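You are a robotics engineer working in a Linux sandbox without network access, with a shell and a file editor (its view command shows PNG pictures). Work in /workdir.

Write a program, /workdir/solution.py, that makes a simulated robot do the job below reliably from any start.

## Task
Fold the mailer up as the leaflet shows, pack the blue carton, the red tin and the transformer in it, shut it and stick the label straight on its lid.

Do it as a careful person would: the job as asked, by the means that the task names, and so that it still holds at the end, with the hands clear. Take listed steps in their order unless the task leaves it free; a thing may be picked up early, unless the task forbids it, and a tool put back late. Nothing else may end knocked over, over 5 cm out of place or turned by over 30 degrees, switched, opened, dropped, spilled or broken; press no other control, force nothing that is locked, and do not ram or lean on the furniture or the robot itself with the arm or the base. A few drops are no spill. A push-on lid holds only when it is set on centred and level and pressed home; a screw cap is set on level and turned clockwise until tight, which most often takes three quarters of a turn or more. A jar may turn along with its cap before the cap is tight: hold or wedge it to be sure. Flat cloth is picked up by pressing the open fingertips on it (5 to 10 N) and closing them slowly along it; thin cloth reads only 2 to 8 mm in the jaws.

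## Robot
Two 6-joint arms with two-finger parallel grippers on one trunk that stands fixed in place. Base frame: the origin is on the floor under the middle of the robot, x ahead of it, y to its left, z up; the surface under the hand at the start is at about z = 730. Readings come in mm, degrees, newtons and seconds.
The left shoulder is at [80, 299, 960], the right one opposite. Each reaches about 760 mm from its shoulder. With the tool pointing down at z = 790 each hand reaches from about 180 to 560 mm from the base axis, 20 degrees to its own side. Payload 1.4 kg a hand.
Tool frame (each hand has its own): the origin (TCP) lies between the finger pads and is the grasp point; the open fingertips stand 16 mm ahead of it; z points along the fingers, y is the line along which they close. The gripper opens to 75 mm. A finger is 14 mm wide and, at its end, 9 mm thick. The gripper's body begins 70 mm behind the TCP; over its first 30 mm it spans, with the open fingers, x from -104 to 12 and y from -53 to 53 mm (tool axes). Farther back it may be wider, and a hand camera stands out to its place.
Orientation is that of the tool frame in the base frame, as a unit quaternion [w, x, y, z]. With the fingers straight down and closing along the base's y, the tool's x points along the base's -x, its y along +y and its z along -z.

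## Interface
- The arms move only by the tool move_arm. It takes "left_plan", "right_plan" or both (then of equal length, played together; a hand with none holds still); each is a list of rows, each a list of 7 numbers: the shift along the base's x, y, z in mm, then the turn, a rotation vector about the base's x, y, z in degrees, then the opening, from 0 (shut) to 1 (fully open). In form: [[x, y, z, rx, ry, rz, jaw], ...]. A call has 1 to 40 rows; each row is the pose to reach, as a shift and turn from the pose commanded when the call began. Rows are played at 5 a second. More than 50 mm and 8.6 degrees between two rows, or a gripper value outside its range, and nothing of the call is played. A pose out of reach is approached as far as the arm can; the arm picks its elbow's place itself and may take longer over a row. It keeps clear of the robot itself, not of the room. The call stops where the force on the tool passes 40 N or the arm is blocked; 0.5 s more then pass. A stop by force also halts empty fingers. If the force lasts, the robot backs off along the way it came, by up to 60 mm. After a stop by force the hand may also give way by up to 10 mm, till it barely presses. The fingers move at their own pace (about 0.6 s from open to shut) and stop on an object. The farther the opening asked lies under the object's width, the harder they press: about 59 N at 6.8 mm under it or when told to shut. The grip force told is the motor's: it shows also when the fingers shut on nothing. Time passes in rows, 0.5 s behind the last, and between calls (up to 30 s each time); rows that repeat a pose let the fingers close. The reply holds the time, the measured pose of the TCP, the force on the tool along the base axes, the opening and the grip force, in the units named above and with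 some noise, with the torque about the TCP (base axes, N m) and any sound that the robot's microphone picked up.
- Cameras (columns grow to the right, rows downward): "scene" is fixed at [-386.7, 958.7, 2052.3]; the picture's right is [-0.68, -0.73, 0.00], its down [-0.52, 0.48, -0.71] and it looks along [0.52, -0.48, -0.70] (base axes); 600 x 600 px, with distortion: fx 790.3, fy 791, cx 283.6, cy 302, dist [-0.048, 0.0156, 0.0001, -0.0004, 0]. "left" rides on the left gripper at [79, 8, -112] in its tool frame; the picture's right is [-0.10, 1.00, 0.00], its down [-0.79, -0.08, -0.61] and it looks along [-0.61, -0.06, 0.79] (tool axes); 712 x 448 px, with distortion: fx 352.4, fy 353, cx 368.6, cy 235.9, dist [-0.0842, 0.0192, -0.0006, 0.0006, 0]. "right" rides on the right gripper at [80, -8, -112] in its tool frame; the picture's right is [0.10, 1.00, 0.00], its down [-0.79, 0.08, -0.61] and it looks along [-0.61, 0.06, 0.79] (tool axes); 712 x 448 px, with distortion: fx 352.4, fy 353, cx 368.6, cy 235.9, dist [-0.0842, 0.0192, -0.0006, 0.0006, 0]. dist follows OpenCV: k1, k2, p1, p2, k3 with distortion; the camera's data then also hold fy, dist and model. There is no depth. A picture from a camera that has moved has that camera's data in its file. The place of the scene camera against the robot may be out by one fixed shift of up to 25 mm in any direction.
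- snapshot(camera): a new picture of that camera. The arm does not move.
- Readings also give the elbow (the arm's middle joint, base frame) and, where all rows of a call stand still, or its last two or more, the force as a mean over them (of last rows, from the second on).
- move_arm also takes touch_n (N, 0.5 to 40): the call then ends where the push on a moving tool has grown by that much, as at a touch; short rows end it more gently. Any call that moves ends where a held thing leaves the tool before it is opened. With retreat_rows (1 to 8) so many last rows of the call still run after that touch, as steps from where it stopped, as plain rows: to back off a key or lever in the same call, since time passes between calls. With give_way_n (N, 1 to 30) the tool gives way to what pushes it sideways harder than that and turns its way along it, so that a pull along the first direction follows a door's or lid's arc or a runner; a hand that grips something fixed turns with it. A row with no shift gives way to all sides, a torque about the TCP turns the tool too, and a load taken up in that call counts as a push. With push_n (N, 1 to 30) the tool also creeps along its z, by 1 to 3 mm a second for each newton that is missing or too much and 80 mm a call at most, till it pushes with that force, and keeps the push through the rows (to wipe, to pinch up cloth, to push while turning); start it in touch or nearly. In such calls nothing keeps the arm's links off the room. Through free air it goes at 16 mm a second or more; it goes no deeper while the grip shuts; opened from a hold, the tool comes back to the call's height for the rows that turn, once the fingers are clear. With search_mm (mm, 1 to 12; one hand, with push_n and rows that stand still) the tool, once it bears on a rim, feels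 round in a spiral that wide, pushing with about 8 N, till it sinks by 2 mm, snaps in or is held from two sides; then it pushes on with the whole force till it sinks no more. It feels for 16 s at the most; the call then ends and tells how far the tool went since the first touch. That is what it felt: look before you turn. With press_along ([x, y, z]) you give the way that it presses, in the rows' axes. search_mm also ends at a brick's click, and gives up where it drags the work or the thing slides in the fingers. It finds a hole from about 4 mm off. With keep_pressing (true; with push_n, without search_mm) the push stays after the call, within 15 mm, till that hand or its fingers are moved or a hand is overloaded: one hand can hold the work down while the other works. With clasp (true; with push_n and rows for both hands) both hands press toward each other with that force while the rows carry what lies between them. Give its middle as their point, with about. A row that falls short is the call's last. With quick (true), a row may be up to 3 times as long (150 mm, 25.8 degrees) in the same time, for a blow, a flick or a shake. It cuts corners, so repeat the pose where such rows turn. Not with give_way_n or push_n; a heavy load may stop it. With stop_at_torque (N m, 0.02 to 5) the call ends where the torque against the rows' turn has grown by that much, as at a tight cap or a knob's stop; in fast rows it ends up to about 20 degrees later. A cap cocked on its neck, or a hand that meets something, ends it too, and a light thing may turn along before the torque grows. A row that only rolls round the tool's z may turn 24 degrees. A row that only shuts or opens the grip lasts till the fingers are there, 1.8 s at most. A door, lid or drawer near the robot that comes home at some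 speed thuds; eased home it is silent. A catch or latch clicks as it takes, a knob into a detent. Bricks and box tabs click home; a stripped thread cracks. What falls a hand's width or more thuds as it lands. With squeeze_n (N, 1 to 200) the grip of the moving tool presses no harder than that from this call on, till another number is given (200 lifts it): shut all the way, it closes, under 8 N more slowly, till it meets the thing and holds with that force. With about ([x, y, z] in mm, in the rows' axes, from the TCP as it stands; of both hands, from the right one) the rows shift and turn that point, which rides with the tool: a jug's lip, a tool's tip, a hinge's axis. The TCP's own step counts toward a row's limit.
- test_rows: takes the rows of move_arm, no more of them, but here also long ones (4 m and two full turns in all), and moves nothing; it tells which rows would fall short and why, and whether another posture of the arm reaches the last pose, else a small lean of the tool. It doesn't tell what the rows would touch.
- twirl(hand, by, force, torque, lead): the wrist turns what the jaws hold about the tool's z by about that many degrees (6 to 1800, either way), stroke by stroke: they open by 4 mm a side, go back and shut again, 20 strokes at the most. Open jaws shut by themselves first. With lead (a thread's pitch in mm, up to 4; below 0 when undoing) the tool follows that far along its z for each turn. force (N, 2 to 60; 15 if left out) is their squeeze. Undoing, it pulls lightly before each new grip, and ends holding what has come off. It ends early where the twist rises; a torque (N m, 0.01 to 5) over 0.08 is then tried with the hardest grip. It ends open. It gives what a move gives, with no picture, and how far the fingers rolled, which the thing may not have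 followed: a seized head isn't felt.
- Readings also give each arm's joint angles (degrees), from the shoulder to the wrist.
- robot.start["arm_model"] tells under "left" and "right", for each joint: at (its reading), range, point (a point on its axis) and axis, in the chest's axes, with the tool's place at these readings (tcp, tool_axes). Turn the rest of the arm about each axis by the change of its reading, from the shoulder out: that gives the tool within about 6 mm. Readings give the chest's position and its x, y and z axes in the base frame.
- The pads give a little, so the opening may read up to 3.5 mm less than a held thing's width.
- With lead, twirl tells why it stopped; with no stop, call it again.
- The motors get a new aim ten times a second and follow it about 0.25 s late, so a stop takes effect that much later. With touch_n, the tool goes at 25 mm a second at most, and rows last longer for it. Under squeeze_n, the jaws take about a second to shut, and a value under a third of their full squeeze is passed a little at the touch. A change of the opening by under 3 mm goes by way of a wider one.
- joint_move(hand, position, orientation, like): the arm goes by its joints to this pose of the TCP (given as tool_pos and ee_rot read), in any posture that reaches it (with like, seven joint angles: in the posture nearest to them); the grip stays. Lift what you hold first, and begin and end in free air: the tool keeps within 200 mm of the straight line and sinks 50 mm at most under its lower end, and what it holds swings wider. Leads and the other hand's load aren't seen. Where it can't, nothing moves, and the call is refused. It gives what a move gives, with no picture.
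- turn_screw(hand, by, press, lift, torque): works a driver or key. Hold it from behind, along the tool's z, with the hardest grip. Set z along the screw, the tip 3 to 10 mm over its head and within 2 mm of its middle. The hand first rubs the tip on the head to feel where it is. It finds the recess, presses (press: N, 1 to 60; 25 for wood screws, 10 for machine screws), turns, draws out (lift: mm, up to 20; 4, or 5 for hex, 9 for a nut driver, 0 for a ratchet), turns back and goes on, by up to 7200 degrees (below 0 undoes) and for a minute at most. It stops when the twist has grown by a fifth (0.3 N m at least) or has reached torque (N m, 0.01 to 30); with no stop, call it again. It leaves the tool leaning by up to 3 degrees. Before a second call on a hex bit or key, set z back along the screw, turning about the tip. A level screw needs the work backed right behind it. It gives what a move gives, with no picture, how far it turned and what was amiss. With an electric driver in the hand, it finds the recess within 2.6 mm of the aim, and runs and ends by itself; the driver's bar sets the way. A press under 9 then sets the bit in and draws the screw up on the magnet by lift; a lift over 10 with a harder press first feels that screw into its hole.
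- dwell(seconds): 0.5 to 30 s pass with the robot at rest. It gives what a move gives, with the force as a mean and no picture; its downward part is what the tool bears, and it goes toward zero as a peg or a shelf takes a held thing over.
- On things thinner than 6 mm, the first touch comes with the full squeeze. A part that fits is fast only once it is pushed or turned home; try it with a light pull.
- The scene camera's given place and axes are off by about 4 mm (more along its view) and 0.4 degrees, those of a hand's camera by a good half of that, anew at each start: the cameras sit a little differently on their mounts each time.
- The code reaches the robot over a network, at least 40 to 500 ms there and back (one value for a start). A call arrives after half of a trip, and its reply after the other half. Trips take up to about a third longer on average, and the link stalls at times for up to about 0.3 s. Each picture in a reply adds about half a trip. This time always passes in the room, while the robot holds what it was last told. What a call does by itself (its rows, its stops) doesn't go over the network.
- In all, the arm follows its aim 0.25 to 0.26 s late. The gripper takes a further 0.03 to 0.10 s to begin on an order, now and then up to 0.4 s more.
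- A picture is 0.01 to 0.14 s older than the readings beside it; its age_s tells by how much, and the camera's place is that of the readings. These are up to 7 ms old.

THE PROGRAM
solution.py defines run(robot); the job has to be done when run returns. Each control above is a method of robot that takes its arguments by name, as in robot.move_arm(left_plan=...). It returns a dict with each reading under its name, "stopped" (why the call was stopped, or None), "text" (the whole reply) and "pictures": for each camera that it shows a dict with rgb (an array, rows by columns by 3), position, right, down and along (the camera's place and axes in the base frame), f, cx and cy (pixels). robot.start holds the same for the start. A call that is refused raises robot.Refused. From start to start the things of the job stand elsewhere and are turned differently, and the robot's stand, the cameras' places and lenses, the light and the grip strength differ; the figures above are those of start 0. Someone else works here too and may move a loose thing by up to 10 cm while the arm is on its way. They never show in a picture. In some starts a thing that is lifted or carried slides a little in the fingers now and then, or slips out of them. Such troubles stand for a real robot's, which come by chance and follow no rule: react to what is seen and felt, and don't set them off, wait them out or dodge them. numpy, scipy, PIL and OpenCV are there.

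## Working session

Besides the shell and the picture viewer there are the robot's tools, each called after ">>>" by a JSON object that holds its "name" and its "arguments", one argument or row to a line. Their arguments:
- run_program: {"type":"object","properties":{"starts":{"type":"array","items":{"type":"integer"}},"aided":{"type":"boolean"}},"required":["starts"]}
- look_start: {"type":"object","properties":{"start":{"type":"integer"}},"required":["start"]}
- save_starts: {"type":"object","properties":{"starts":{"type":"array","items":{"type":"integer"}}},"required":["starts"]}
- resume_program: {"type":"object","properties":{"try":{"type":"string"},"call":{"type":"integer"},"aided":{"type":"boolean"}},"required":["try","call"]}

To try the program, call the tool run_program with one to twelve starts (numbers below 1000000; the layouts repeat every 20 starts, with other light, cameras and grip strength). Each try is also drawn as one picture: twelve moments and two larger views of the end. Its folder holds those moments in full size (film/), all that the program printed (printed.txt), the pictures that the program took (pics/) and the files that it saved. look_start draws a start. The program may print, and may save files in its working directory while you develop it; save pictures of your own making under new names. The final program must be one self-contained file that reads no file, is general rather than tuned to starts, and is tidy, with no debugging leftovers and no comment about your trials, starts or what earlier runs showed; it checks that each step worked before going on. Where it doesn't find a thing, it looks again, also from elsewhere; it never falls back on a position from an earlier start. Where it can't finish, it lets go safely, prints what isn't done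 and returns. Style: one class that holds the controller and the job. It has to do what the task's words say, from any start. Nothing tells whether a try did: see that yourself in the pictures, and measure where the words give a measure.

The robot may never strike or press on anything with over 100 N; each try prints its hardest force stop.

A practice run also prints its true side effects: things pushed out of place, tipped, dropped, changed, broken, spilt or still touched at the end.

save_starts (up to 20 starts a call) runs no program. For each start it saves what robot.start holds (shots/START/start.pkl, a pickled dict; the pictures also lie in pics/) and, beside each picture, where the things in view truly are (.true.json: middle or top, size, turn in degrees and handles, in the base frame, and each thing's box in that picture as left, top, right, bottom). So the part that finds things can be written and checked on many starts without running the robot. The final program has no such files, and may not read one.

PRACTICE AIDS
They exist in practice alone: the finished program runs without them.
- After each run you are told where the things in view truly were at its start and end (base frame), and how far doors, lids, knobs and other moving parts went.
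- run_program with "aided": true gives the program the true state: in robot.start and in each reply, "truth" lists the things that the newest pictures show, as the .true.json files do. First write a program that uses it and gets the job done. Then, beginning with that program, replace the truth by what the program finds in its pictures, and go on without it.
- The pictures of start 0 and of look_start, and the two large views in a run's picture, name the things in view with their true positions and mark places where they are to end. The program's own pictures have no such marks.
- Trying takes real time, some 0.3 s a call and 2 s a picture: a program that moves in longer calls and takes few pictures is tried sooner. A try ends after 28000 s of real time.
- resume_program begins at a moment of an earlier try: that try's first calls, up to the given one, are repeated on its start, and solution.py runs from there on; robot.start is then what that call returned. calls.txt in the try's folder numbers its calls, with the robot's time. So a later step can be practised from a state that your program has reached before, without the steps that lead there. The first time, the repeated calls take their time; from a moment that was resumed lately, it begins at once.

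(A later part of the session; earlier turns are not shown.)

```bash
cd /workdir; ls; cat dev/core.py
```

```text
__pycache__
dev
pics
runs
shots
solution.py
start0
"""Folds a roll-end mailer, packs three goods in it, shuts it and labels it."""
import cv2
import numpy as np
from scipy.optimize import least_squares
from scipy.spatial.transform import Rotation

HANDS = ("left", "right")
SIDE = {"left": 1, "right": -1}
JOINTS = [0, 1, 3, 4, 5, 6]
DOWN = np.diag([-1.0, 1.0, -1.0])
TIP = 16.0
FINGERTIPS = np.array([[5.3, -39.5, 15.2], [5.3, 39.5, 15.2]])
BOARD_Z = 741.0
CARD = 2.6
HALF_BLANK = [
    (-107, 0), (-108.5, 5.3), (-112.3, 9.1), (-117.5, 10.5), (-117.5, 90), (-115.5, 90),
    (-113.5, 120), (-99.5, 146), (-66, 146), (-62, 142), (-60.5, 142), (-60.5, 151.5),
    (-56.7, 151.5), (-53.7, 215.6), (-42, 215.6), (-41, 218.3), (-21, 218.3), (-20, 215.6),
    (20, 215.6), (21, 218.3), (41, 218.3), (42, 215.6), (53.7, 215.6), (56.7, 151.5),
    (60.5, 151.5), (60.5, 142), (62, 142), (66, 146), (99.5, 146), (113.5, 120), (115.5, 90),
    (117.5, 90), (119, 82), (122, 94), (128.2, 103.9), (137.3, 112.6), (151.3, 122.6),
    (168, 131.8), (208.1, 131.8), (226.2, 82), (232, 82), (232, 78), (265, 78), (274, 75),
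    (281, 69), (284, 60), (284, 0)]


class Packer:
    class Failed(Exception):
        """A step of the job could not be done."""

    def __init__(self, robot):
        self.robot = robot
        self.state = robot.start
        self.chest = np.array(robot.start["chest position"], float)
        self.model = {h: self.read_model(robot.start["arm_model"][h]) for h in HANDS}
        self.error = {h: np.zeros(21) for h in HANDS}
        self.command = {h: self.read_pose(h) for h in HANDS}
        self.jaw = {h: 1.0 for h in HANDS}
        self.views = []
        self.box = None

    # ---- geometry

    @staticmethod
    def turn(x=0.0, y=0.0, z=0.0):
        return Rotation.from_rotvec([x, y, z], degrees=True).as_matrix()

    @staticmethod
    def turn_between(a, b):
        """The rotation vector, in degrees, that takes orientation a to b."""
        return Rotation.from_matrix(b @ a.T).as_rotvec(degrees=True)

    @staticmethod
    def about(axis, angle):
        x, y, z = axis
        k = np.array([[0, -z, y], [z, 0, -x], [-y, x, 0]])
        return np.eye(3) + np.sin(angle) * k + (1 - np.cos(angle)) * k @ k

    @staticmethod
    def unit(v):
        v = np.asarray(v, float)
        return v / (np.linalg.norm(v, axis=-1, keepdims=True) + 1e-12)

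    # ---- the arms' kinematics

    def read_model(self, m):
        return dict(
            at=np.radians(m["at"])[JOINTS], range=np.radians(m["range"])[JOINTS],
            point=np.array(m["point"])[JOINTS] + self.chest,
            axis=self.unit(np.array(m["axis"])[JOINTS]), tcp=np.array(m["tcp"]) + self.chest,
            axes=Rotation.from_matrix(np.array(m["tool_axes"]).T).as_matrix())

    def read_pose(self, hand):
        w, x, y, z = self.state[hand + "_ee_rot"]
        return (np.array(self.state[hand + "_tool_pos"], float),
                Rotation.from_quat([x, y, z, w]).as_matrix())

    def chain(self, hand, q):
        """The tool's pose and each joint's point and axis at these angles."""
        m = self.model[hand]
        rot, shift, points, axes = np.eye(3), np.zeros(3), [], []
        for point, axis, angle in zip(m["point"], m["axis"], q - m["at"]):
            point, axis = rot @ point + shift, rot @ axis
            step = self.about(axis, angle)
            rot, shift = step @ rot, step @ (shift - point) + point
            points.append(point)
            axes.append(axis)
        return rot @ m["tcp"] + shift, rot @ m["axes"], np.array(points), np.array(axes)

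    def solve(self, hand, pos, rot, q):
        """Joint angles for a pose, searched from q, and what is left of the error."""
        limits = self.model[hand]["range"]
        for _ in range(60):
            p, r, points, axes = self.chain(hand, q)
            miss = np.r_[pos - p, np.radians(self.turn_between(r, rot)) * 200]
            if np.linalg.norm(miss) < 0.03:
                break
            jac = np.vstack([np.cross(axes, p - points).T, 200 * axes.T])
            step = np.linalg.solve(jac.T @ jac + 25 * np.eye(6), jac.T @ miss)
            q = np.clip(q + step * min(1, 0.3 / np.abs(step).max()), limits[:, 0], limits[:, 1])
        return q, np.linalg.norm(miss)

    def joints(self, hand):
        q = np.radians(self.state[hand + "_joint angles"])[JOINTS]
        return self.solve(hand, *self.read_pose(hand), q)[0]

    def true_pose(self, hand, q, error=None):
        """Where the tool really is at these joint readings."""
        error = self.error[hand] if error is None else error
        pos, rot = self.chain(hand, q + np.radians(error[:6]))[:2]
        base, lean = self.model[hand]["point"][0], self.turn(*error[9:12])
        return lean @ (pos + rot @ error[18:21] - base) + base + error[6:9], lean @ rot

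    def true_joints(self, hand, pos, rot, q):
        """The joint readings at which the tool really has this pose, and the miss."""
        error = self.error[hand]
        base, lean = self.model[hand]["point"][0], self.turn(*error[9:12])
        offset = np.radians(error[:6])
        pos = lean.T @ (pos - rot @ error[18:21] - base - error[6:9]) + base
        q, miss = self.solve(hand, pos, lean.T @ rot, q + offset)
        return q - offset, miss

    def pose(self, hand):
        return self.true_pose(hand, self.joints(hand))

    def aim(self, hand):
        """The true pose that the hand is now commanded to."""
        return self.true_pose(hand, self.solve(hand, *self.command[hand], self.joints(hand))[0])

    def tip(self, hand):
        pos, rot = self.pose(hand)
        return pos + TIP * rot[:, 2]

    def reaches(self, hand, pos, rot, margin=4.0):
        q, miss = self.true_joints(hand, pos, rot, self.model[hand]["at"])
        limits = self.model[hand]["range"]
        room = np.degrees(np.minimum(q - limits[:, 0], limits[:, 1] - q))
        return miss < 0.5 and room.min() > margin and q[2] > np.radians(25)

    # ---- motion

    def move(self, left=None, right=None, step=35.0, hold=0, **options):
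        """Takes one hand or both through lists of true poses (position, orientation, opening)."""
        paths = {h: p for h, p in zip(HANDS, (left, right)) if p}
        last = {h: (*self.aim(h), self.jaw[h]) for h in paths}
        joints = {h: self.joints(h) for h in paths}
        rows = []
        for k in range(max(map(len, paths.values()))):
            goal = {h: p[min(k, len(p) - 1)] for h, p in paths.items()}
            turns = {h: self.turn_between(last[h][1], goal[h][1]) for h in paths}
            count = int(np.ceil(max(max(np.linalg.norm(goal[h][0] - last[h][0]) / step,
                                        np.linalg.norm(turns[h]) / 7.5, 0.5) for h in paths)))
            for share in np.arange(1, count + 1) / count:
                row = {}
                for h in paths:
                    pos = last[h][0] + share * (goal[h][0] - last[h][0])
                    rot = self.turn(*(share * turns[h])) @ last[h][1]
                    joints[h] = self.true_joints(h, pos, rot, joints[h])[0]
                    row[h] = (*self.chain(h, joints[h])[:2], goal[h][2])
                rows.append(row)
            last = goal
        rows += rows[-1:] * hold
        while rows:
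            if not self.play(rows[:40], **options):
                return False
            rows = rows[40:]
        return True

    def play(self, rows, **options):
        plans = {}
        for h in rows[0]:
            pos, rot = self.command[h]
            plans[h + "_plan"] = [
                [float(v) for v in (*(row[h][0] - pos), *self.turn_between(rot, row[h][1]), row[h][2])]
                for row in rows]
        self.state = self.robot.move_arm(**plans, **options)
        whole = not self.state["stopped"] and "out of reach" not in self.state["text"]
        for h in rows[0]:
            self.command[h] = rows[-1][h][:2] if whole else self.read_pose(h)
            self.jaw[h] = rows[-1][h][2]
        return whole

    def at(self, tip, rot, jaw=0.0):
        """The waypoint that puts the fingertips at this place."""
        return np.asarray(tip, float) - TIP * rot[:, 2], rot, jaw

    def settle(self, hand, goal, tolerance=0.6, tries=3):
        """Goes to a waypoint in free air and takes out what the soft joints leave of the way."""
        pos, rot, jaw = goal
        self.move(**{hand: [goal]}, hold=1)
        for _ in range(tries):
            now, aim = self.pose(hand), self.aim(hand)
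            if np.linalg.norm(pos - now[0]) < tolerance:
                break
            self.move(**{hand: [(aim[0] + 0.8 * (pos - now[0]), aim[1], jaw)]}, hold=1)

    def park_pose(self, hand):
        return np.array([270.0, SIDE[hand] * 340 + 50, 1000.0]), DOWN, self.jaw[hand]

    # ---- cameras

    def look(self, camera):
        return self.view(camera, self.robot.snapshot(camera=camera)["pictures"][camera])

    def view(self, camera, picture):
        """A picture with its lens, its corrected pose and its colour measures."""
        rgb = picture["rgb"].astype(np.float32)
        axes = np.array([picture["right"], picture["down"], picture["along"]]).T
        view = dict(
            camera=camera, rgb=rgb, dist=np.array(picture["dist"], float),
            focal=np.array([picture["f"], picture.get("fy", picture["f"])]),
            centre=np.array([picture["cx"], picture["cy"]]),
            pos=np.array(picture["position"], float), rot=Rotation.from_matrix(axes).as_matrix(),
            redness=np.log((rgb[..., 0] + 8) / (rgb[..., 1] + 8)),
            warmth=rgb[..., 0] - 0.5 * (rgb[..., 1] + rgb[..., 2]))
        if camera in HANDS:
            pos, rot = self.read_pose(camera)
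            view["q"] = self.joints(camera)
            pos, rot = self.chain(camera, view["q"])[:2]
            view["mount"] = rot.T @ (view["pos"] - pos), rot.T @ view["rot"]
            view["pos"], view["rot"] = self.camera_pose(view)
        return view

    def camera_pose(self, view, error=None):
        error = self.error[view["camera"]] if error is None else error
        pos, rot = self.true_pose(view["camera"], view["q"], error)
        offset, axes = view["mount"]
        return pos + rot @ (offset + error[12:15]), rot @ self.turn(*error[15:18]) @ axes

    @staticmethod
    def project(view, points, pose=None):
        pos, rot = pose or (view["pos"], view["rot"])
        c = (np.asarray(points, float) - pos) @ rot
        x, y = (c[..., i] / np.maximum(c[..., 2], 1e-3) for i in (0, 1))
        k1, k2, p1, p2, k3 = view["dist"]
        r2 = np.minimum(x * x + y * y, 3.0)
        gain = 1 + r2 * (k1 + r2 * (k2 + r2 * k3))
        u = x * gain + 2 * p1 * x * y + p2 * (r2 + 2 * x * x)
        v = y * gain + p1 * (r2 + 2 * y * y) + 2 * p2 * x * y
        return np.stack([u, v], -1) * view["focal"] + view["centre"]

    @staticmethod
    def sample(image, pixels):
        pixels = np.clip(pixels, -99, 9999).astype(np.float32)
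        return cv2.remap(image, pixels[..., 0], pixels[..., 1], cv2.INTER_LINEAR)

    def plan_view(self, view, image, xs, ys, z):
        """The picture as seen from above, on a grid in the level plane at height z."""
        x, y = np.meshgrid(xs, ys, indexing="ij")
        return self.sample(image, self.project(view, np.stack([x, y, np.full(x.shape, z)], -1)))

    # ---- the flat blank as a calibration target

    @staticmethod
    def blank_outline():
        half = np.array(HALF_BLANK, float)
        return np.vstack([half, half[-2:0:-1] * [1, -1]])

    def placed(self, points, box=None):
        """Points of the mailer's own frame in the room."""
        x, y, yaw = self.box if box is None else box
        return np.asarray(points, float) @ self.turn(z=yaw).T + [x, y, BOARD_Z]

    def blank_marks(self):
        """Points along the blank's outline and the outward direction at each."""
        outline = np.c_[self.blank_outline(), np.full(len(self.blank_outline()), CARD)]
        points, normals = [], []
        for a, b in zip(outline, np.roll(outline, -1, 0)):
            length, along = np.linalg.norm(b - a), self.unit(b - a)
            count = int((length - 3) / 5) if length > 9 else 0
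            for s in 1.5 + (np.arange(count) + 0.5) / max(count, 1) * (length - 3):
                points.append(a + s * along)
                normals.append([-along[1], along[0], 0])
        return np.array(points), np.array(normals)

    def spot_blank(self, views):
        """A rough place of the flat blank: the best match of its shape, card inside, mat around."""
        cell = 4.0
        xs, ys = np.arange(0, 950, cell), np.arange(-350, 600, cell)
        evidence = sum(np.clip(self.plan_view(v, v["redness"], xs, ys, BOARD_Z + CARD) / 0.2, -1, 1)
                       for v in views)
        best = (-np.inf, None)
        for yaw in range(-30, 31, 3):
            corners = self.blank_outline() @ self.turn(z=yaw)[:2, :2].T / cell + [45, 70]
            shape = np.zeros((130, 140), np.uint8)
            cv2.fillPoly(shape, [np.round(corners[:, ::-1]).astype(np.int32)], 1)
            kernel = np.ones((11, 11), np.uint8)
            rim, ring = shape - cv2.erode(shape, kernel), cv2.dilate(shape, kernel) - shape
            pattern = rim / rim.sum() - ring / ring.sum()
            score = cv2.matchTemplate(evidence, pattern.astype(np.float32), cv2.TM_CCORR)
            i, j = np.unravel_index(score.argmax(), score.shape)
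            best = max(best, (score[i, j], (xs[i + 45], ys[j + 70], float(yaw))))
        return np.array(best[1]), best[0]

    def card_edges(self, view, points, normals, pose, reach):
        """Where card meets mat near these model points: pixels, their normals, and which count."""
        pixels = self.project(view, points, pose)
        along = self.unit(self.project(view, points + np.cross(normals, [0, 0, 0.5]), pose) - pixels)
        across = along[:, ::-1] * [1, -1]
        across *= np.sign(np.sum(across * (self.project(view, points + normals / 2, pose) - pixels), 1))[:, None]
        steps = np.arange(-reach - 6, reach + 6.01, 0.5)
        grid = pixels[:, None] + steps[None, :, None] * across[:, None]
        red, warm = (sum(self.sample(view[key], grid + k * along[:, None]) for k in (-1, 0, 1)) / 3
                     for key in ("redness", "warmth"))
        i = np.arange(12, len(steps) - 12)
        drop = warm[:, i - 2] - warm[:, i + 2]
        score = drop * ((red[:, i - 6] > 0.12) & (np.minimum(red[:, i + 8], red[:, i + 12]) < -0.08))
        rows, peak = np.arange(len(points)), np.clip(score.argmax(1), 1, len(i) - 2)
        before, top, after = (drop[rows, peak + k] for k in (-1, 0, 1))
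        shift = steps[i][peak] + np.clip((before - after) / np.minimum(before - 2 * top + after, -1e-6), -2, 2) / 4
        size = np.array(view["redness"].shape[::-1])
        ahead = self.unit(points - pose[0]) @ pose[1][:, 2] > 0.5
        good = (score[rows, peak] > 6) & ahead & np.all((pixels > 8) & (pixels < size - 8), axis=1)
        return pixels + shift[:, None] * across, across, good

    def match_blank(self, view, box):
        """Adds the blank's edges to a view; tells whether enough of them agree."""
        marks, normals = self.blank_marks()
        points, normals = self.placed(marks, box), normals @ self.turn(z=box[2]).T
        pos, rot = view["pos"], view["rot"]
        for reach in (30, 20, 12, 6, 3):
            found, across, good = self.card_edges(view, points, normals, (pos, rot), reach)
            if good.sum() < 40:
                return False

            def misfit(x):
                pixels = self.project(view, points[good], (pos + x[:3], self.turn(*x[3:]) @ rot))
                pull = x * np.repeat([1, 3], 3) * (0.01 if reach < 10 else 0.1)
                return np.r_[np.sum((pixels - found[good]) * across[good], 1), pull]

            fit = least_squares(misfit, np.zeros(6), loss="cauchy", f_scale=max(0.5, reach / 5))
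            pos, rot = pos + fit.x[:3], self.turn(*fit.x[3:]) @ rot
        close = np.abs(fit.fun[:-6]) < 1.2
        view["edges"] = marks[good][close], found[good][close], across[good][close]
        return close.sum() >= 50 and close.mean() > 0.8

    def fingertips(self, views):
        """The two open fingertips in a hand's pictures, where they stand still against card and mat."""
        colour = np.mean([np.linalg.norm(v["rgb"] - v["rgb"].mean(2, keepdims=True), axis=2)
                          + 0.3 * v["rgb"].mean(2) for v in views], 0).astype(np.float32)
        found = []
        for near in self.project(views[0], FINGERTIPS, views[0]["mount"]):
            u, v = np.meshgrid(near[0] + np.arange(-28, 28, 0.25), near[1] + np.arange(-22, 40, 0.25))
            patch = self.sample(colour, np.stack([u, v], -1))
            finger, beyond = np.percentile(patch[-40:], 15), np.median(patch[:24])
            _, labels, stats, _ = cv2.connectedComponentsWithStats((patch < (finger + beyond) / 2).astype(np.uint8))
            if len(stats) < 2 or beyond < 1.5 * finger:
                return None
            mask = labels == 1 + stats[1:, cv2.CC_STAT_AREA].argmax()
            end = mask & (v < v[mask].min() + 4)
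            found.append([u[end].mean(), v[end].mean()])
        return np.array(found)

    def fit_arms(self):
        """Fits both arms' errors and the blank's place to all matched views."""
        spread = np.repeat([0.4, 3, 8, 0.3, 1.5, 0.25, 3], 3)
        prior = np.r_[spread, spread, 100, 100, 30]
        start = np.r_[self.error["left"], self.error["right"], self.box]
        centre = np.r_[np.zeros(42), self.box]
        own = {h: [v for v in self.views if v["camera"] == h] for h in HANDS}
        tips = {h: self.fingertips(own[h]) if len(own[h]) > 3 else None for h in HANDS}

        def errors(x):
            return {"left": x[:21], "right": x[21:42]}

        def of_views(x):
            for view in self.views:
                marks, found, across = view["edges"]
                pose = self.camera_pose(view, errors(x)[view["camera"]])
                pixels = self.project(view, self.placed(marks, x[42:]), pose)
                yield np.sum((pixels - found) * across, 1) / np.sqrt(len(marks))

        def of_tips(x):
            for hand, error in errors(x).items():
                if tips[hand] is not None:
                    offset, axes = own[hand][0]["mount"]
                    mount = offset + error[12:15], self.turn(*error[15:18]) @ axes
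                    yield 0.7 * (self.project(own[hand][0], FINGERTIPS, mount) - tips[hand]).ravel()

        fit = least_squares(lambda x: np.concatenate([*of_views(x), *of_tips(x), 0.25 * (x - centre) / prior]),
                            start, x_scale=prior, max_nfev=12)
        self.error, self.box = errors(fit.x), fit.x[42:]
        return np.array([np.linalg.norm(r) for r in of_views(fit.x)])

    def gaze(self, target, rot, distance):
        """The waypoint from which a hand's camera sees the target just beyond the fingertips."""
        return target - rot @ (np.array([79, 0, -112]) + distance * np.array([-0.42, 0, 0.91])), rot, 1.0

    def calibrate(self):
        views = [self.view(c, p) for c, p in self.robot.start["pictures"].items()]
        self.box, _ = self.spot_blank(views)
        self.move(**{h: [self.park_pose(h)] for h in HANDS})
        for hand in HANDS:
            s = SIDE[hand]
            for yaw, pitch, roll, ahead, distance in (
                    (0, 10, 0, 10, 320), (-40, 5, 0, 20, 290), (-80, -15, 0, 20, 260), (-50, -30, -20, 60, 240),
                    (0, -20, -25, 90, 240), (35, 0, -30, 30, 260), (0, 15, 10, 0, 230), (-30, 0, 25, 20, 250),
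                    (0, -30, 0, 130, 230)):
                for back in (0, 20, 40, 60, 80):
                    rot = self.turn(z=s * yaw) @ self.turn(y=pitch) @ self.turn(x=s * roll) @ DOWN
                    goal = self.gaze(self.placed([ahead - back, s * (20 + back), 0]), rot, distance)
                    if self.reaches(hand, *goal[:2]):
                        break
                else:
                    continue
                self.move(**{hand: [goal]}, hold=1)
                view = self.look(hand)
                if self.match_blank(view, self.box):
                    self.views.append(view)
                    if sum(v["camera"] == hand for v in self.views) in (1, 3):
                        self.fit_arms()
            self.move(**{hand: [self.park_pose(hand)]})
        return self.fit_arms()
```

```bash
cd /workdir; cat dev/devkit.py; cat dev/build.sh dev/last.sh; cat dev/e9.py; cat dev/plan.py
```

```text
import pickle, os, sys, time
np.set_printoptions(precision=1, suppress=True, linewidth=170)
SHORT = {'mailer front wall':'F','mailer back wall':'B','mailer lid':'lid','mailer tuck flap':'flap','mailer left lid wing':'wL','mailer right lid wing':'wR',
 'mailer left front ear':'eFL','mailer right front ear':'eFR','mailer left back ear':'eBL','mailer right back ear':'eBR',
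 'mailer left outer wall':'oL','mailer left wall top':'tL','mailer left inner wall':'iL','mailer right outer wall':'oR','mailer right wall top':'tR','mailer right inner wall':'iR'}
class Count:
    def __init__(s, r): s.r = r; s.n = 0; s.start = r.start; s.Refused = r.Refused
    def __getattr__(s, k):
        f = getattr(s.r, k)
        def g(**kw):
            s.n += 1
            return f(**kw)
        return g
class Dev(Packer):
    def __init__(self, robot, path=None):
        if path: self.robot = Count(robot); self.state = robot.start; self.views = []; self.load(path); self.robot.n = self.ncalls
        else: super().__init__(Count(robot))
    KEEP = ('error', 'command', 'jaw', 'box', 'model', 'chest')
    def save(self, name):
        self.state = self.robot.dwell(seconds=0.5); self.ncalls = self.robot.n
        pickle.dump({k: v for k, v in self.__dict__.items() if k not in ('robot', 'state', 'views')}, open(name + '.pkl', 'wb'))
        print('saved', name, 'call', self.ncalls, 'clock', self.state['clock'])
    def load(self, path):
        self.__dict__.update(pickle.load(open(path, 'rb')))
    def play(self, rows, **o):
        ok = super().play(rows, **o)
        extra = [l for l in self.state['text'].split('\n') if not l.startswith(('clock', 'left_', 'right_', 'chest', 'left joints', 'right joints'))]
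        if extra and any(extra): print('   !', self.state['clock'], ' | '.join(extra).replace('hand out of reach, approached as far as the arm can','SHORT')[:200])
        if not ok and getattr(self,'strict',True) and 'touch_n' not in o: self.show('ABORT', hands=HANDS); raise RuntimeError('stop')
        return ok
    def truth(self, snap=None):
        r = self.robot.snapshot(camera=snap) if snap else self.state
        return {t['name']: t for t in r.get('truth', [])}
    def show(self, tag='', snap=None, hands=()):
        T = self.truth(snap); s = '%s #%d' % (tag, self.robot.n)
        if 'mailer' in T:
            m = (*np.array(T['mailer']['centre']).astype(int).tolist(), T['mailer']['yaw'] + 90, T['mailer']['tilt'])
            if m != getattr(self, 'lastm', None): s += ' M(%d,%d,%d) y%g t%g' % m
            self.lastm = m
        s += ' ' + ' '.join('%s=%.3g' % (v, T[k]['now']) for k, v in SHORT.items() if k in T and abs(T[k]['now'] - self.__dict__.setdefault('lasta', {}).get(k, 0)) >= 0.7)
        self.lasta.update({k: T[k]['now'] for k in SHORT if k in T and abs(T[k]['now'] - self.lasta.get(k, 0)) >= 0.7})
        for h in hands:
            a = self.aim(h); loc = lambda p: (p - self.placed([0, 0, 0])) @ self.turn(z=self.box[2])
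            s += ' %s lag%s F%s' % (h[0], a[0] + TIP * a[1][:, 2] - self.tip(h), np.array(self.state[h + '_wrist_force']))
        print(s)
        self.ncalls = self.robot.n
        if not snap: pickle.dump({k: v for k, v in self.__dict__.items() if k not in ('robot', 'state', 'views')}, open('s%d.pkl' % self.ncalls, 'wb'))

def finish():
    sys.stdout.flush()
    if isinstance(sys.stdout, Tee): sys.stdout = sys.__stdout__
class Tee:
    def __init__(s): s.f = open('log.txt', 'w')
    def write(s, t): s.f.write(t); s.f.flush()
    def flush(s): pass
def run(robot):
    import traceback
    old = sys.stdout; sys.stdout = Tee()
    t0 = time.time()
    try: main(robot)
    except Exception: print('\n'.join(l for l in traceback.format_exc().split('\n') if '~~' not in l and '^^' not in l)[-700:])
    print('real %.0f s' % (time.time() - t0)); sys.stdout = old

c=lambda a:np.cos(np.radians(a)); s=lambda a:np.sin(np.radians(a))
def W(d,p,R,jaw=0.,local=(0,0,16)):
    R=d.turn(z=d.box[2])@R
    return d.placed(p)-R@np.array(local,float),R,jaw
Z=np.array([0,0,1.])
def ori(lean,toward,yaw): return Packer.turn(-lean*s(toward),lean*c(toward),0)@Packer.turn(z=yaw)@DOWN
def LOC(d,h,L=(0,0,16)):
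    p,R=d.pose(h); return (p+R@np.array(L,float)-d.placed([0,0,0]))@d.turn(z=d.box[2])
def mv(d,h,path,**k): return d.move(**{h:path},**k)
def hold(d,h,xy,R,depth=3):
    mv(d,h,[W(d,[*xy,70],R)]); d.settle(h,W(d,[*xy,12],R)); mv(d,h,[W(d,[*xy,-depth],R)],step=3,hold=1)
def board(d,h,xy,R,J,L):
    d.settle(h,W(d,[*xy,6],R,J,L)); mv(d,h,[W(d,[*xy,-2.5],R,J,L)],step=2,hold=1)
    return LOC(d,h,L)[2]

from scipy.spatial.transform import Slerp
def mixR(keys,a):
    xs=sorted(keys); return Slerp(xs,Rotation.from_matrix([keys[x] for x in xs]))(np.clip(a,xs[0],xs[-1])).as_matrix()
def ear_lift(d,h,x,top=45):
    g=SIDE[h]; R=d.turn(x=-2*g)@d.turn(y=-10)@DOWN; L=(0,-7.5*g,16+1.2)
    P=lambda y,z: W(d,[x,g*y,z],R,0,L)
    mv(d,h,[P(150,70)]); z0=board(d,h,(x,g*150),R,0,L)
    mv(d,h,[P(150,z0-.5),P(137,z0-.5)],step=3,hold=1); d.show('z0=%.1f push %s'%(z0,LOC(d,h,L)))
    mv(d,h,[P(90+56*c(a)-9,z0+56*s(a)-min(4,a/8)) for a in np.arange(3,top+1,3)]); d.show('ear up')
    mv(d,h,[P(155,56*s(top)-4),P(160,70)]); d.show('released')
    return z0
#!/bin/bash
cd /workdir; cat dev/core.py dev/devkit.py $1 > solution.py; python3 -m py_compile solution.py
#!/bin/bash
cd /workdir; n=$(ls runs | tail -1 | cut -d_ -f1); for d in runs/${n}_*; do echo "== $d"; cut -c1-${1:-220} $d/log.txt; done
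def main(robot):
    d = Dev(robot,'/workdir/runs/019_start3/cal.pkl'); T=d.turn
    hold(d,'right',(15,-45),T(x=30)@DOWN,4)
    R=T(x=-2)@DOWN; L=(0,-7.5,16); h='left'; x=-86
    P=lambda y,z: W(d,[x,y,z],R,0,L)
    mv(d,h,[P(150,60)]); d.look(h)
    z0=board(d,h,(x,150),R,0,L); d.show('z0=%.1f'%z0,hands=[h])
    mv(d,h,[P(150,z0-.5),P(137,z0-.5)],step=3,hold=1); d.show('push %s'%LOC(d,h,L),hands=[h])
    edge=lambda a,pre=9: P(90+56*c(a)-pre,z0+56*s(a)-min(4,a/8))
    for a1 in (15,30,45,60):
        mv(d,h,[edge(a) for a in np.arange(a1-12,a1+1,3)]); d.show('at %d %s'%(a1,LOC(d,h,L)))
    def arc(a,r=42): return W(d,[x,90+r*c(a)+1.3*s(a),1.3+r*s(a)-1.3*c(a)],T(x=-np.clip(100-a,2,55))@DOWN,0,L)
    mv(d,h,[P(104,44),arc(80)],step=4);d.show('slide')
    a0=80
    for a1,w in ((95,0),(95,20),(95,30),(95,30),(95,60),(95,60)):
        mv(d,h,[arc(a) for a in np.arange(a0,a1+1,4)]); d.show('at %d'%a1)
        for k in range(int(np.ceil(w/30))): d.state=d.robot.dwell(seconds=min(w,30))
        d.show('held %d'%w,hands=[h])
        a0=max(27,a1-100)
        mv(d,h,[arc(a) for a in np.arange(a1,a0-1,-7)]); d.show('back')
    mv(d,h,[P(150,90)])
    R=T(y=-2)@T(z=-90)@DOWN; L=(0,7.5,16); y=40
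    for lean,pre,dz,st in ((2,9,-.5,3),(2,16,-.5,3),(2,16,-.5,1),(-3,14,-.5,3),(6,14,-.5,3)):
        R=T(y=-lean)@T(z=-90)@DOWN; P=lambda x,z: W(d,[x,y,z],R,0,L)
        mv(d,h,[P(-122,70)]); z0=board(d,h,(-121,y),R,0,L)
        mv(d,h,[P(-121,z0+dz),P(-117.5+pre,z0+dz)],step=3,hold=1); d.show('%s z0=%.1f push %s'%((lean,pre,st),z0,LOC(d,h,L)),hands=[h])
        mv(d,h,[P(-117.5+pre,z0+10)],step=st); d.show('up %s'%LOC(d,h,L),hands=[h])
        mv(d,h,[P(-124,z0+10)])

"""vectorised clearance planner. everything in the mailer frame (z above the board)."""
import numpy as np,cv2
from scipy.spatial.transform import Rotation as Ro
np.set_printoptions(precision=1,suppress=True,linewidth=170)
def T(x=0.,y=0.,z=0.): return Ro.from_rotvec([x,y,z],degrees=True).as_matrix()
DOWN=np.diag([-1.,1,-1]); c=lambda a:np.cos(np.radians(a)); s=lambda a:np.sin(np.radians(a))
U=lambda v:v/np.linalg.norm(v,axis=-1,keepdims=True)
LAY=[(316,50),(316,175),(380,175),(380,110),(425,55)]
def ori(lean,toward,yaw):
    """top of the tool leans by `lean` toward compass direction `toward` (0=+x, 90=+y); yaw about own axis"""
    return T(-lean*s(toward),lean*c(toward),0)@T(z=yaw)@DOWN
def tool_spheres(jaw):
    S=[];L=[]
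    for sg in(-1,1):
        y=sg*37.5*jaw
        for z,x0,th in((12.2,-7,7.5),(5,-13,8),(-3,-21,10),(-13,-31,13),(-25,-43,16),(-38,-55,19),(-52,-85,23)):
            r=th/2
            for x in np.linspace(x0+r,7-r,int((7-x0)/th)+1): S.append((x,y+sg*r,z,r)); L.append(('tip' if z>0 else 'fin')+'-+'[sg>0])
    for x in np.linspace(-91,-1,6):
        for y in np.linspace(-40,40,5): S.append((x,y,-80,15)); L.append('body')
    for z in(-110,-130,-151,-171): S.append((-44,0,z,33)); L.append('wrist')
    S+= [(88,0,-127,19),(60,0,-115,8),(35,0,-105,8),(10,0,-100,10)]; L+=['cam']*4
    return np.array(S),L
def arm(hand,M,pos,R,jaw):
    """pos (N,3) TCP in the mailer frame, R (N,3,3). returns spheres (N,K,4), labels, joint margin (N), joints"""
    base=np.array([60-M[0],(300 if hand=='left' else -300)-M[1],219.])
    W=pos+R@np.array([-44,0,-166.]); t=R[:,:,2]
    r=W-base; r[:,2]=0; r=U(r); n=np.cross([0,0,1.],r); Z=np.array([0,0,1.])
    l=U(t-np.sum(t*n,1,keepdims=True)*n); u=np.cross(l,n)
    j6=90+np.degrees(np.arcsin(np.clip(np.sum(t*n,1),-1,1)))
    J5=W-74*l; Sh=base+20*r; d=J5-Sh; a=np.sum(d*r,1); b=d[:,2]; D=np.hypot(a,b)
    ce=(D**2-264**2-252.2**2)/(2*264*252.2); el=np.arccos(np.clip(ce,-1,1))
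    j2=np.arctan2(a,b)-np.arctan2(252.2*np.sin(el),264+252.2*np.cos(el))
    E=Sh+264*(np.sin(j2)[:,None]*r+np.cos(j2)[:,None]*Z)
    j5=(np.degrees(np.arctan2(np.sum(l*r,1),l[:,2])-j2-el)-13.76+180)%360-180
    j7=np.degrees(np.arctan2(np.sum(np.cross(-R[:,:,0],u)*t,1),np.sum(-R[:,:,0]*u,1)))
    j4=np.degrees(el)+13.76
    marg=np.min([88-abs(j5),88-abs(j6-90),118-abs(j7),j4-35,175-j4],0)
    S,L=tool_spheres(jaw); out=[np.concatenate([pos[:,None]+np.einsum('nij,kj->nki',R,S[:,:3]),np.broadcast_to(S[None,:,3:],(len(pos),len(S),1))],2)]; L=list(L)
    def add(a,b,rad,k,name):
        w=np.linspace(0,1,k)[None,:,None]; P=a[:,None]*(1-w)+b[:,None]*w
        out.append(np.concatenate([P,np.full(P.shape[:2]+(1,),rad)],2)); L.extend([name]*k)
    add(W+45*u,W+80*u,31,3,'motor'); add(W+60*u,J5+10*u,28,3,'link4'); add(J5-12*n,J5+12*n,34,2,'j5'); add(J5,E,30,8,'fore')
    return np.concatenate(out,1),np.array(L),marg,np.stack([np.degrees(j2),j4,j5,j6,j7],1)
def boxd(S,lo,hi):
    q=np.maximum(np.array(lo)-S[...,:3],S[...,:3]-np.array(hi))
    return np.linalg.norm(np.maximum(q,0),axis=-1)+np.minimum(q.max(-1),0)-S[...,3]
def rect(x0,x1,y0,y1): return [(x0,y0),(x1,y0),(x1,y1),(x0,y1)]
PAN={'floor':(None,None,None,rect(-59,59,-93,93)),'F':('floor',(-59,0),(0,1,0),rect(-117.5,-59,-90,90)),'B':('floor',(59,0),(0,-1,0),rect(59,117.5,-90,90)),
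 'lid':('B',(117.5,0),(0,-1,0),rect(117.5,232,-82,82)),'flap':('lid',(232,0),(0,-1,0),[(232,-78),(270,-78),(284,-62),(284,62),(270,78),(232,78)])}
for k,g in(('L',1),('R',-1)):
    m=lambda P,sx=1:[(sx*x,g*y) for x,y in P]; ear=[(62,90),(115.5,90),(113.5,120),(99.5,146),(62,146)]
    PAN['eF'+k]=('F',(0,90*g),(g,0,0),m(ear,-1)); PAN['eB'+k]=('B',(0,90*g),(g,0,0),m(ear))
    PAN['w'+k]=('lid',(0,82*g),(g,0,0),m([(119,82),(226,82),(208,132),(168,132),(137,113),(122,94)]))
    PAN['o'+k]=('floor',(0,93*g),(g,0,0),m(rect(-60.5,60.5,93,151.5))); PAN['t'+k]=('o'+k,(0,151.5*g),(g,0,0),m(rect(-57,57,151.5,158.5))); PAN['i'+k]=('t'+k,(0,158.5*g),(g,0,0),m(rect(-55,55,158.5,216)))
def frames(A):
    F={}
    for k,(par,piv,ax,_) in PAN.items():
        if par is None: F[k]=(np.eye(3),np.zeros(3)); continue
        R=T(*(np.array(ax)*A.get(k,0))); p=np.array([*piv,1.3]); R0,t0=F[par]; F[k]=(R0@R,R0@(p-R@p)+t0)
    return F
def on(k,A,p): R,t=frames(A)[k]; return R@np.array(p,float)+t
def paneld(S,k,fr,side=None):
    R,t=fr[k]; P=(S[...,:3]-t)@R; V=np.array(PAN[k][3],float); E=np.roll(V,-1,0)-V
    N=U(E[:,::-1]*[1,-1]); N*=np.sign(np.sum((V-V.mean(0))*N,1))[:,None]
    d=(P[...,:2]@N.T-np.sum(V*N,1)).max(-1); z=abs(P[...,2]-1.3)-1.3
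    if side is not None: z=np.where((side!=0)&(z<25),side*(P[...,2]-1.3)-1.3,z)
    return np.hypot(np.maximum(d,0),np.maximum(z,0))+np.minimum(np.maximum(d,z),0)-S[...,3]
def clear(hand,pt,R,A,jaw=0.,local=(0,0,16),work=(),lay=LAY,other=None,goods=False):
    """dict of clearances (N,) for orientations R with tool point `local` at pt. work: panels the fingers may touch"""
    R=np.asarray(R).reshape(-1,3,3); pos=np.array(pt,float)-R@np.array(local,float); fr=frames(A); out={}
    def put(k,v): out[k]=np.minimum(out.get(k,999),v)
    for i,M in enumerate(lay):
        S,L,m,J=arm(hand,M,pos,R,jaw); put('joint',m*1.5)
        tip=np.char.startswith(L,'tip'); fin=np.char.startswith(L,'fin')
        sel=np.ones(len(L),bool) if i==0 else np.isin(L,['motor','link4','j5','fore'])
        put('shelf',boxd(S,[-500,-900,49],[165-M[0],900,134]).min(1)+5)
        put('feeder',np.minimum(boxd(S[:,sel],[146,-335,0],[266,-215,75]),boxd(S[:,sel],[123,-310,73],[213,-240,77])).min(1))
        put('leaflet',((300-S[:,sel,0])*c(35)+(S[:,sel,2]+11)*s(35)-S[:,sel,3]).min(1))
        put('board',(S[...,2]-S[...,3])[:,~tip&~fin].min(1)); put('boardf',(S[...,2]-S[...,3])[:,fin].min(1)+8)
        if goods and i==0: put('goods',np.minimum(boxd(S,[-5,232,0],[320,400,23]),boxd(S,[95,160,0],[320,400,23])).min(1)+8)
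        for k in PAN:
            if i==0:
                mine=(tip|fin)&(np.char.endswith(L,'-+'[int(local[1]>0)]) if jaw>.2 else True)
                d=paneld(S,k,fr,mine*work[k] if k in work else None)
                d=d+np.where(tip,14 if k in work or abs(fr[k][0][2,2])>.999 else 6,np.where(fin,7,0))
            else: d=paneld(S[:,sel],k,fr)
            put(k,d.min(1))
        if other is not None:
            oh,op,oR,oj=other; B=arm(oh,M,np.array([op],float)-oR@[0,0,16.],oR[None],oj)[0][0]
            d2=(S[...,:3]**2).sum(-1)[...,None]+(B[:,:3]**2).sum(-1)-2*S[...,:3]@B[:,:3].T
            put('arm',(np.sqrt(np.maximum(d2,0))-S[...,3:]-B[:,3]).min((1,2))-10)
    return out
def worst(o,i=0,n=3): return ' '.join('%s %.0f'%(k,v) for v,k in sorted((v[i],k) for k,v in o.items())[:n])
def search(hand,path,leans=range(0,66,10),towards=range(0,360,20),yaws=range(-140,141,20),top=6,keep=None,**kw):
    G=[(a,b,y) for a in leans for b in (towards if a else [0]) for y in yaws]
    if keep: G=[g for g in G if keep(ori(*g))]
    R=np.array([ori(*g) for g in G]); tot={}
    for st in path:
        k2=dict(kw); k2.update(st[2] if len(st)>2 else {})
        for k,v in clear(hand,st[0],R,st[1],**k2).items(): tot[k]=np.minimum(tot.get(k,999),v)
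    sc=np.min(list(tot.values()),0)
    for i in np.argsort(-sc)[:top]: print('  ',G[i],worst(tot,i))
if __name__=='__main__':
    import sys; sys.path.insert(0,'/workdir/dev')
    from geo import Packer,Fake,Q
    p=Packer(Fake(9))
    for h,g in(('left',(40,100,-30)),('right',(30,250,60))):
        R=ori(*g); pos=np.array([10,20,30.])
        print(arm(h,(324,65),pos[None],R[None],0)[3],np.degrees(Q(p,h,pos+[324,65,741],R)))
```

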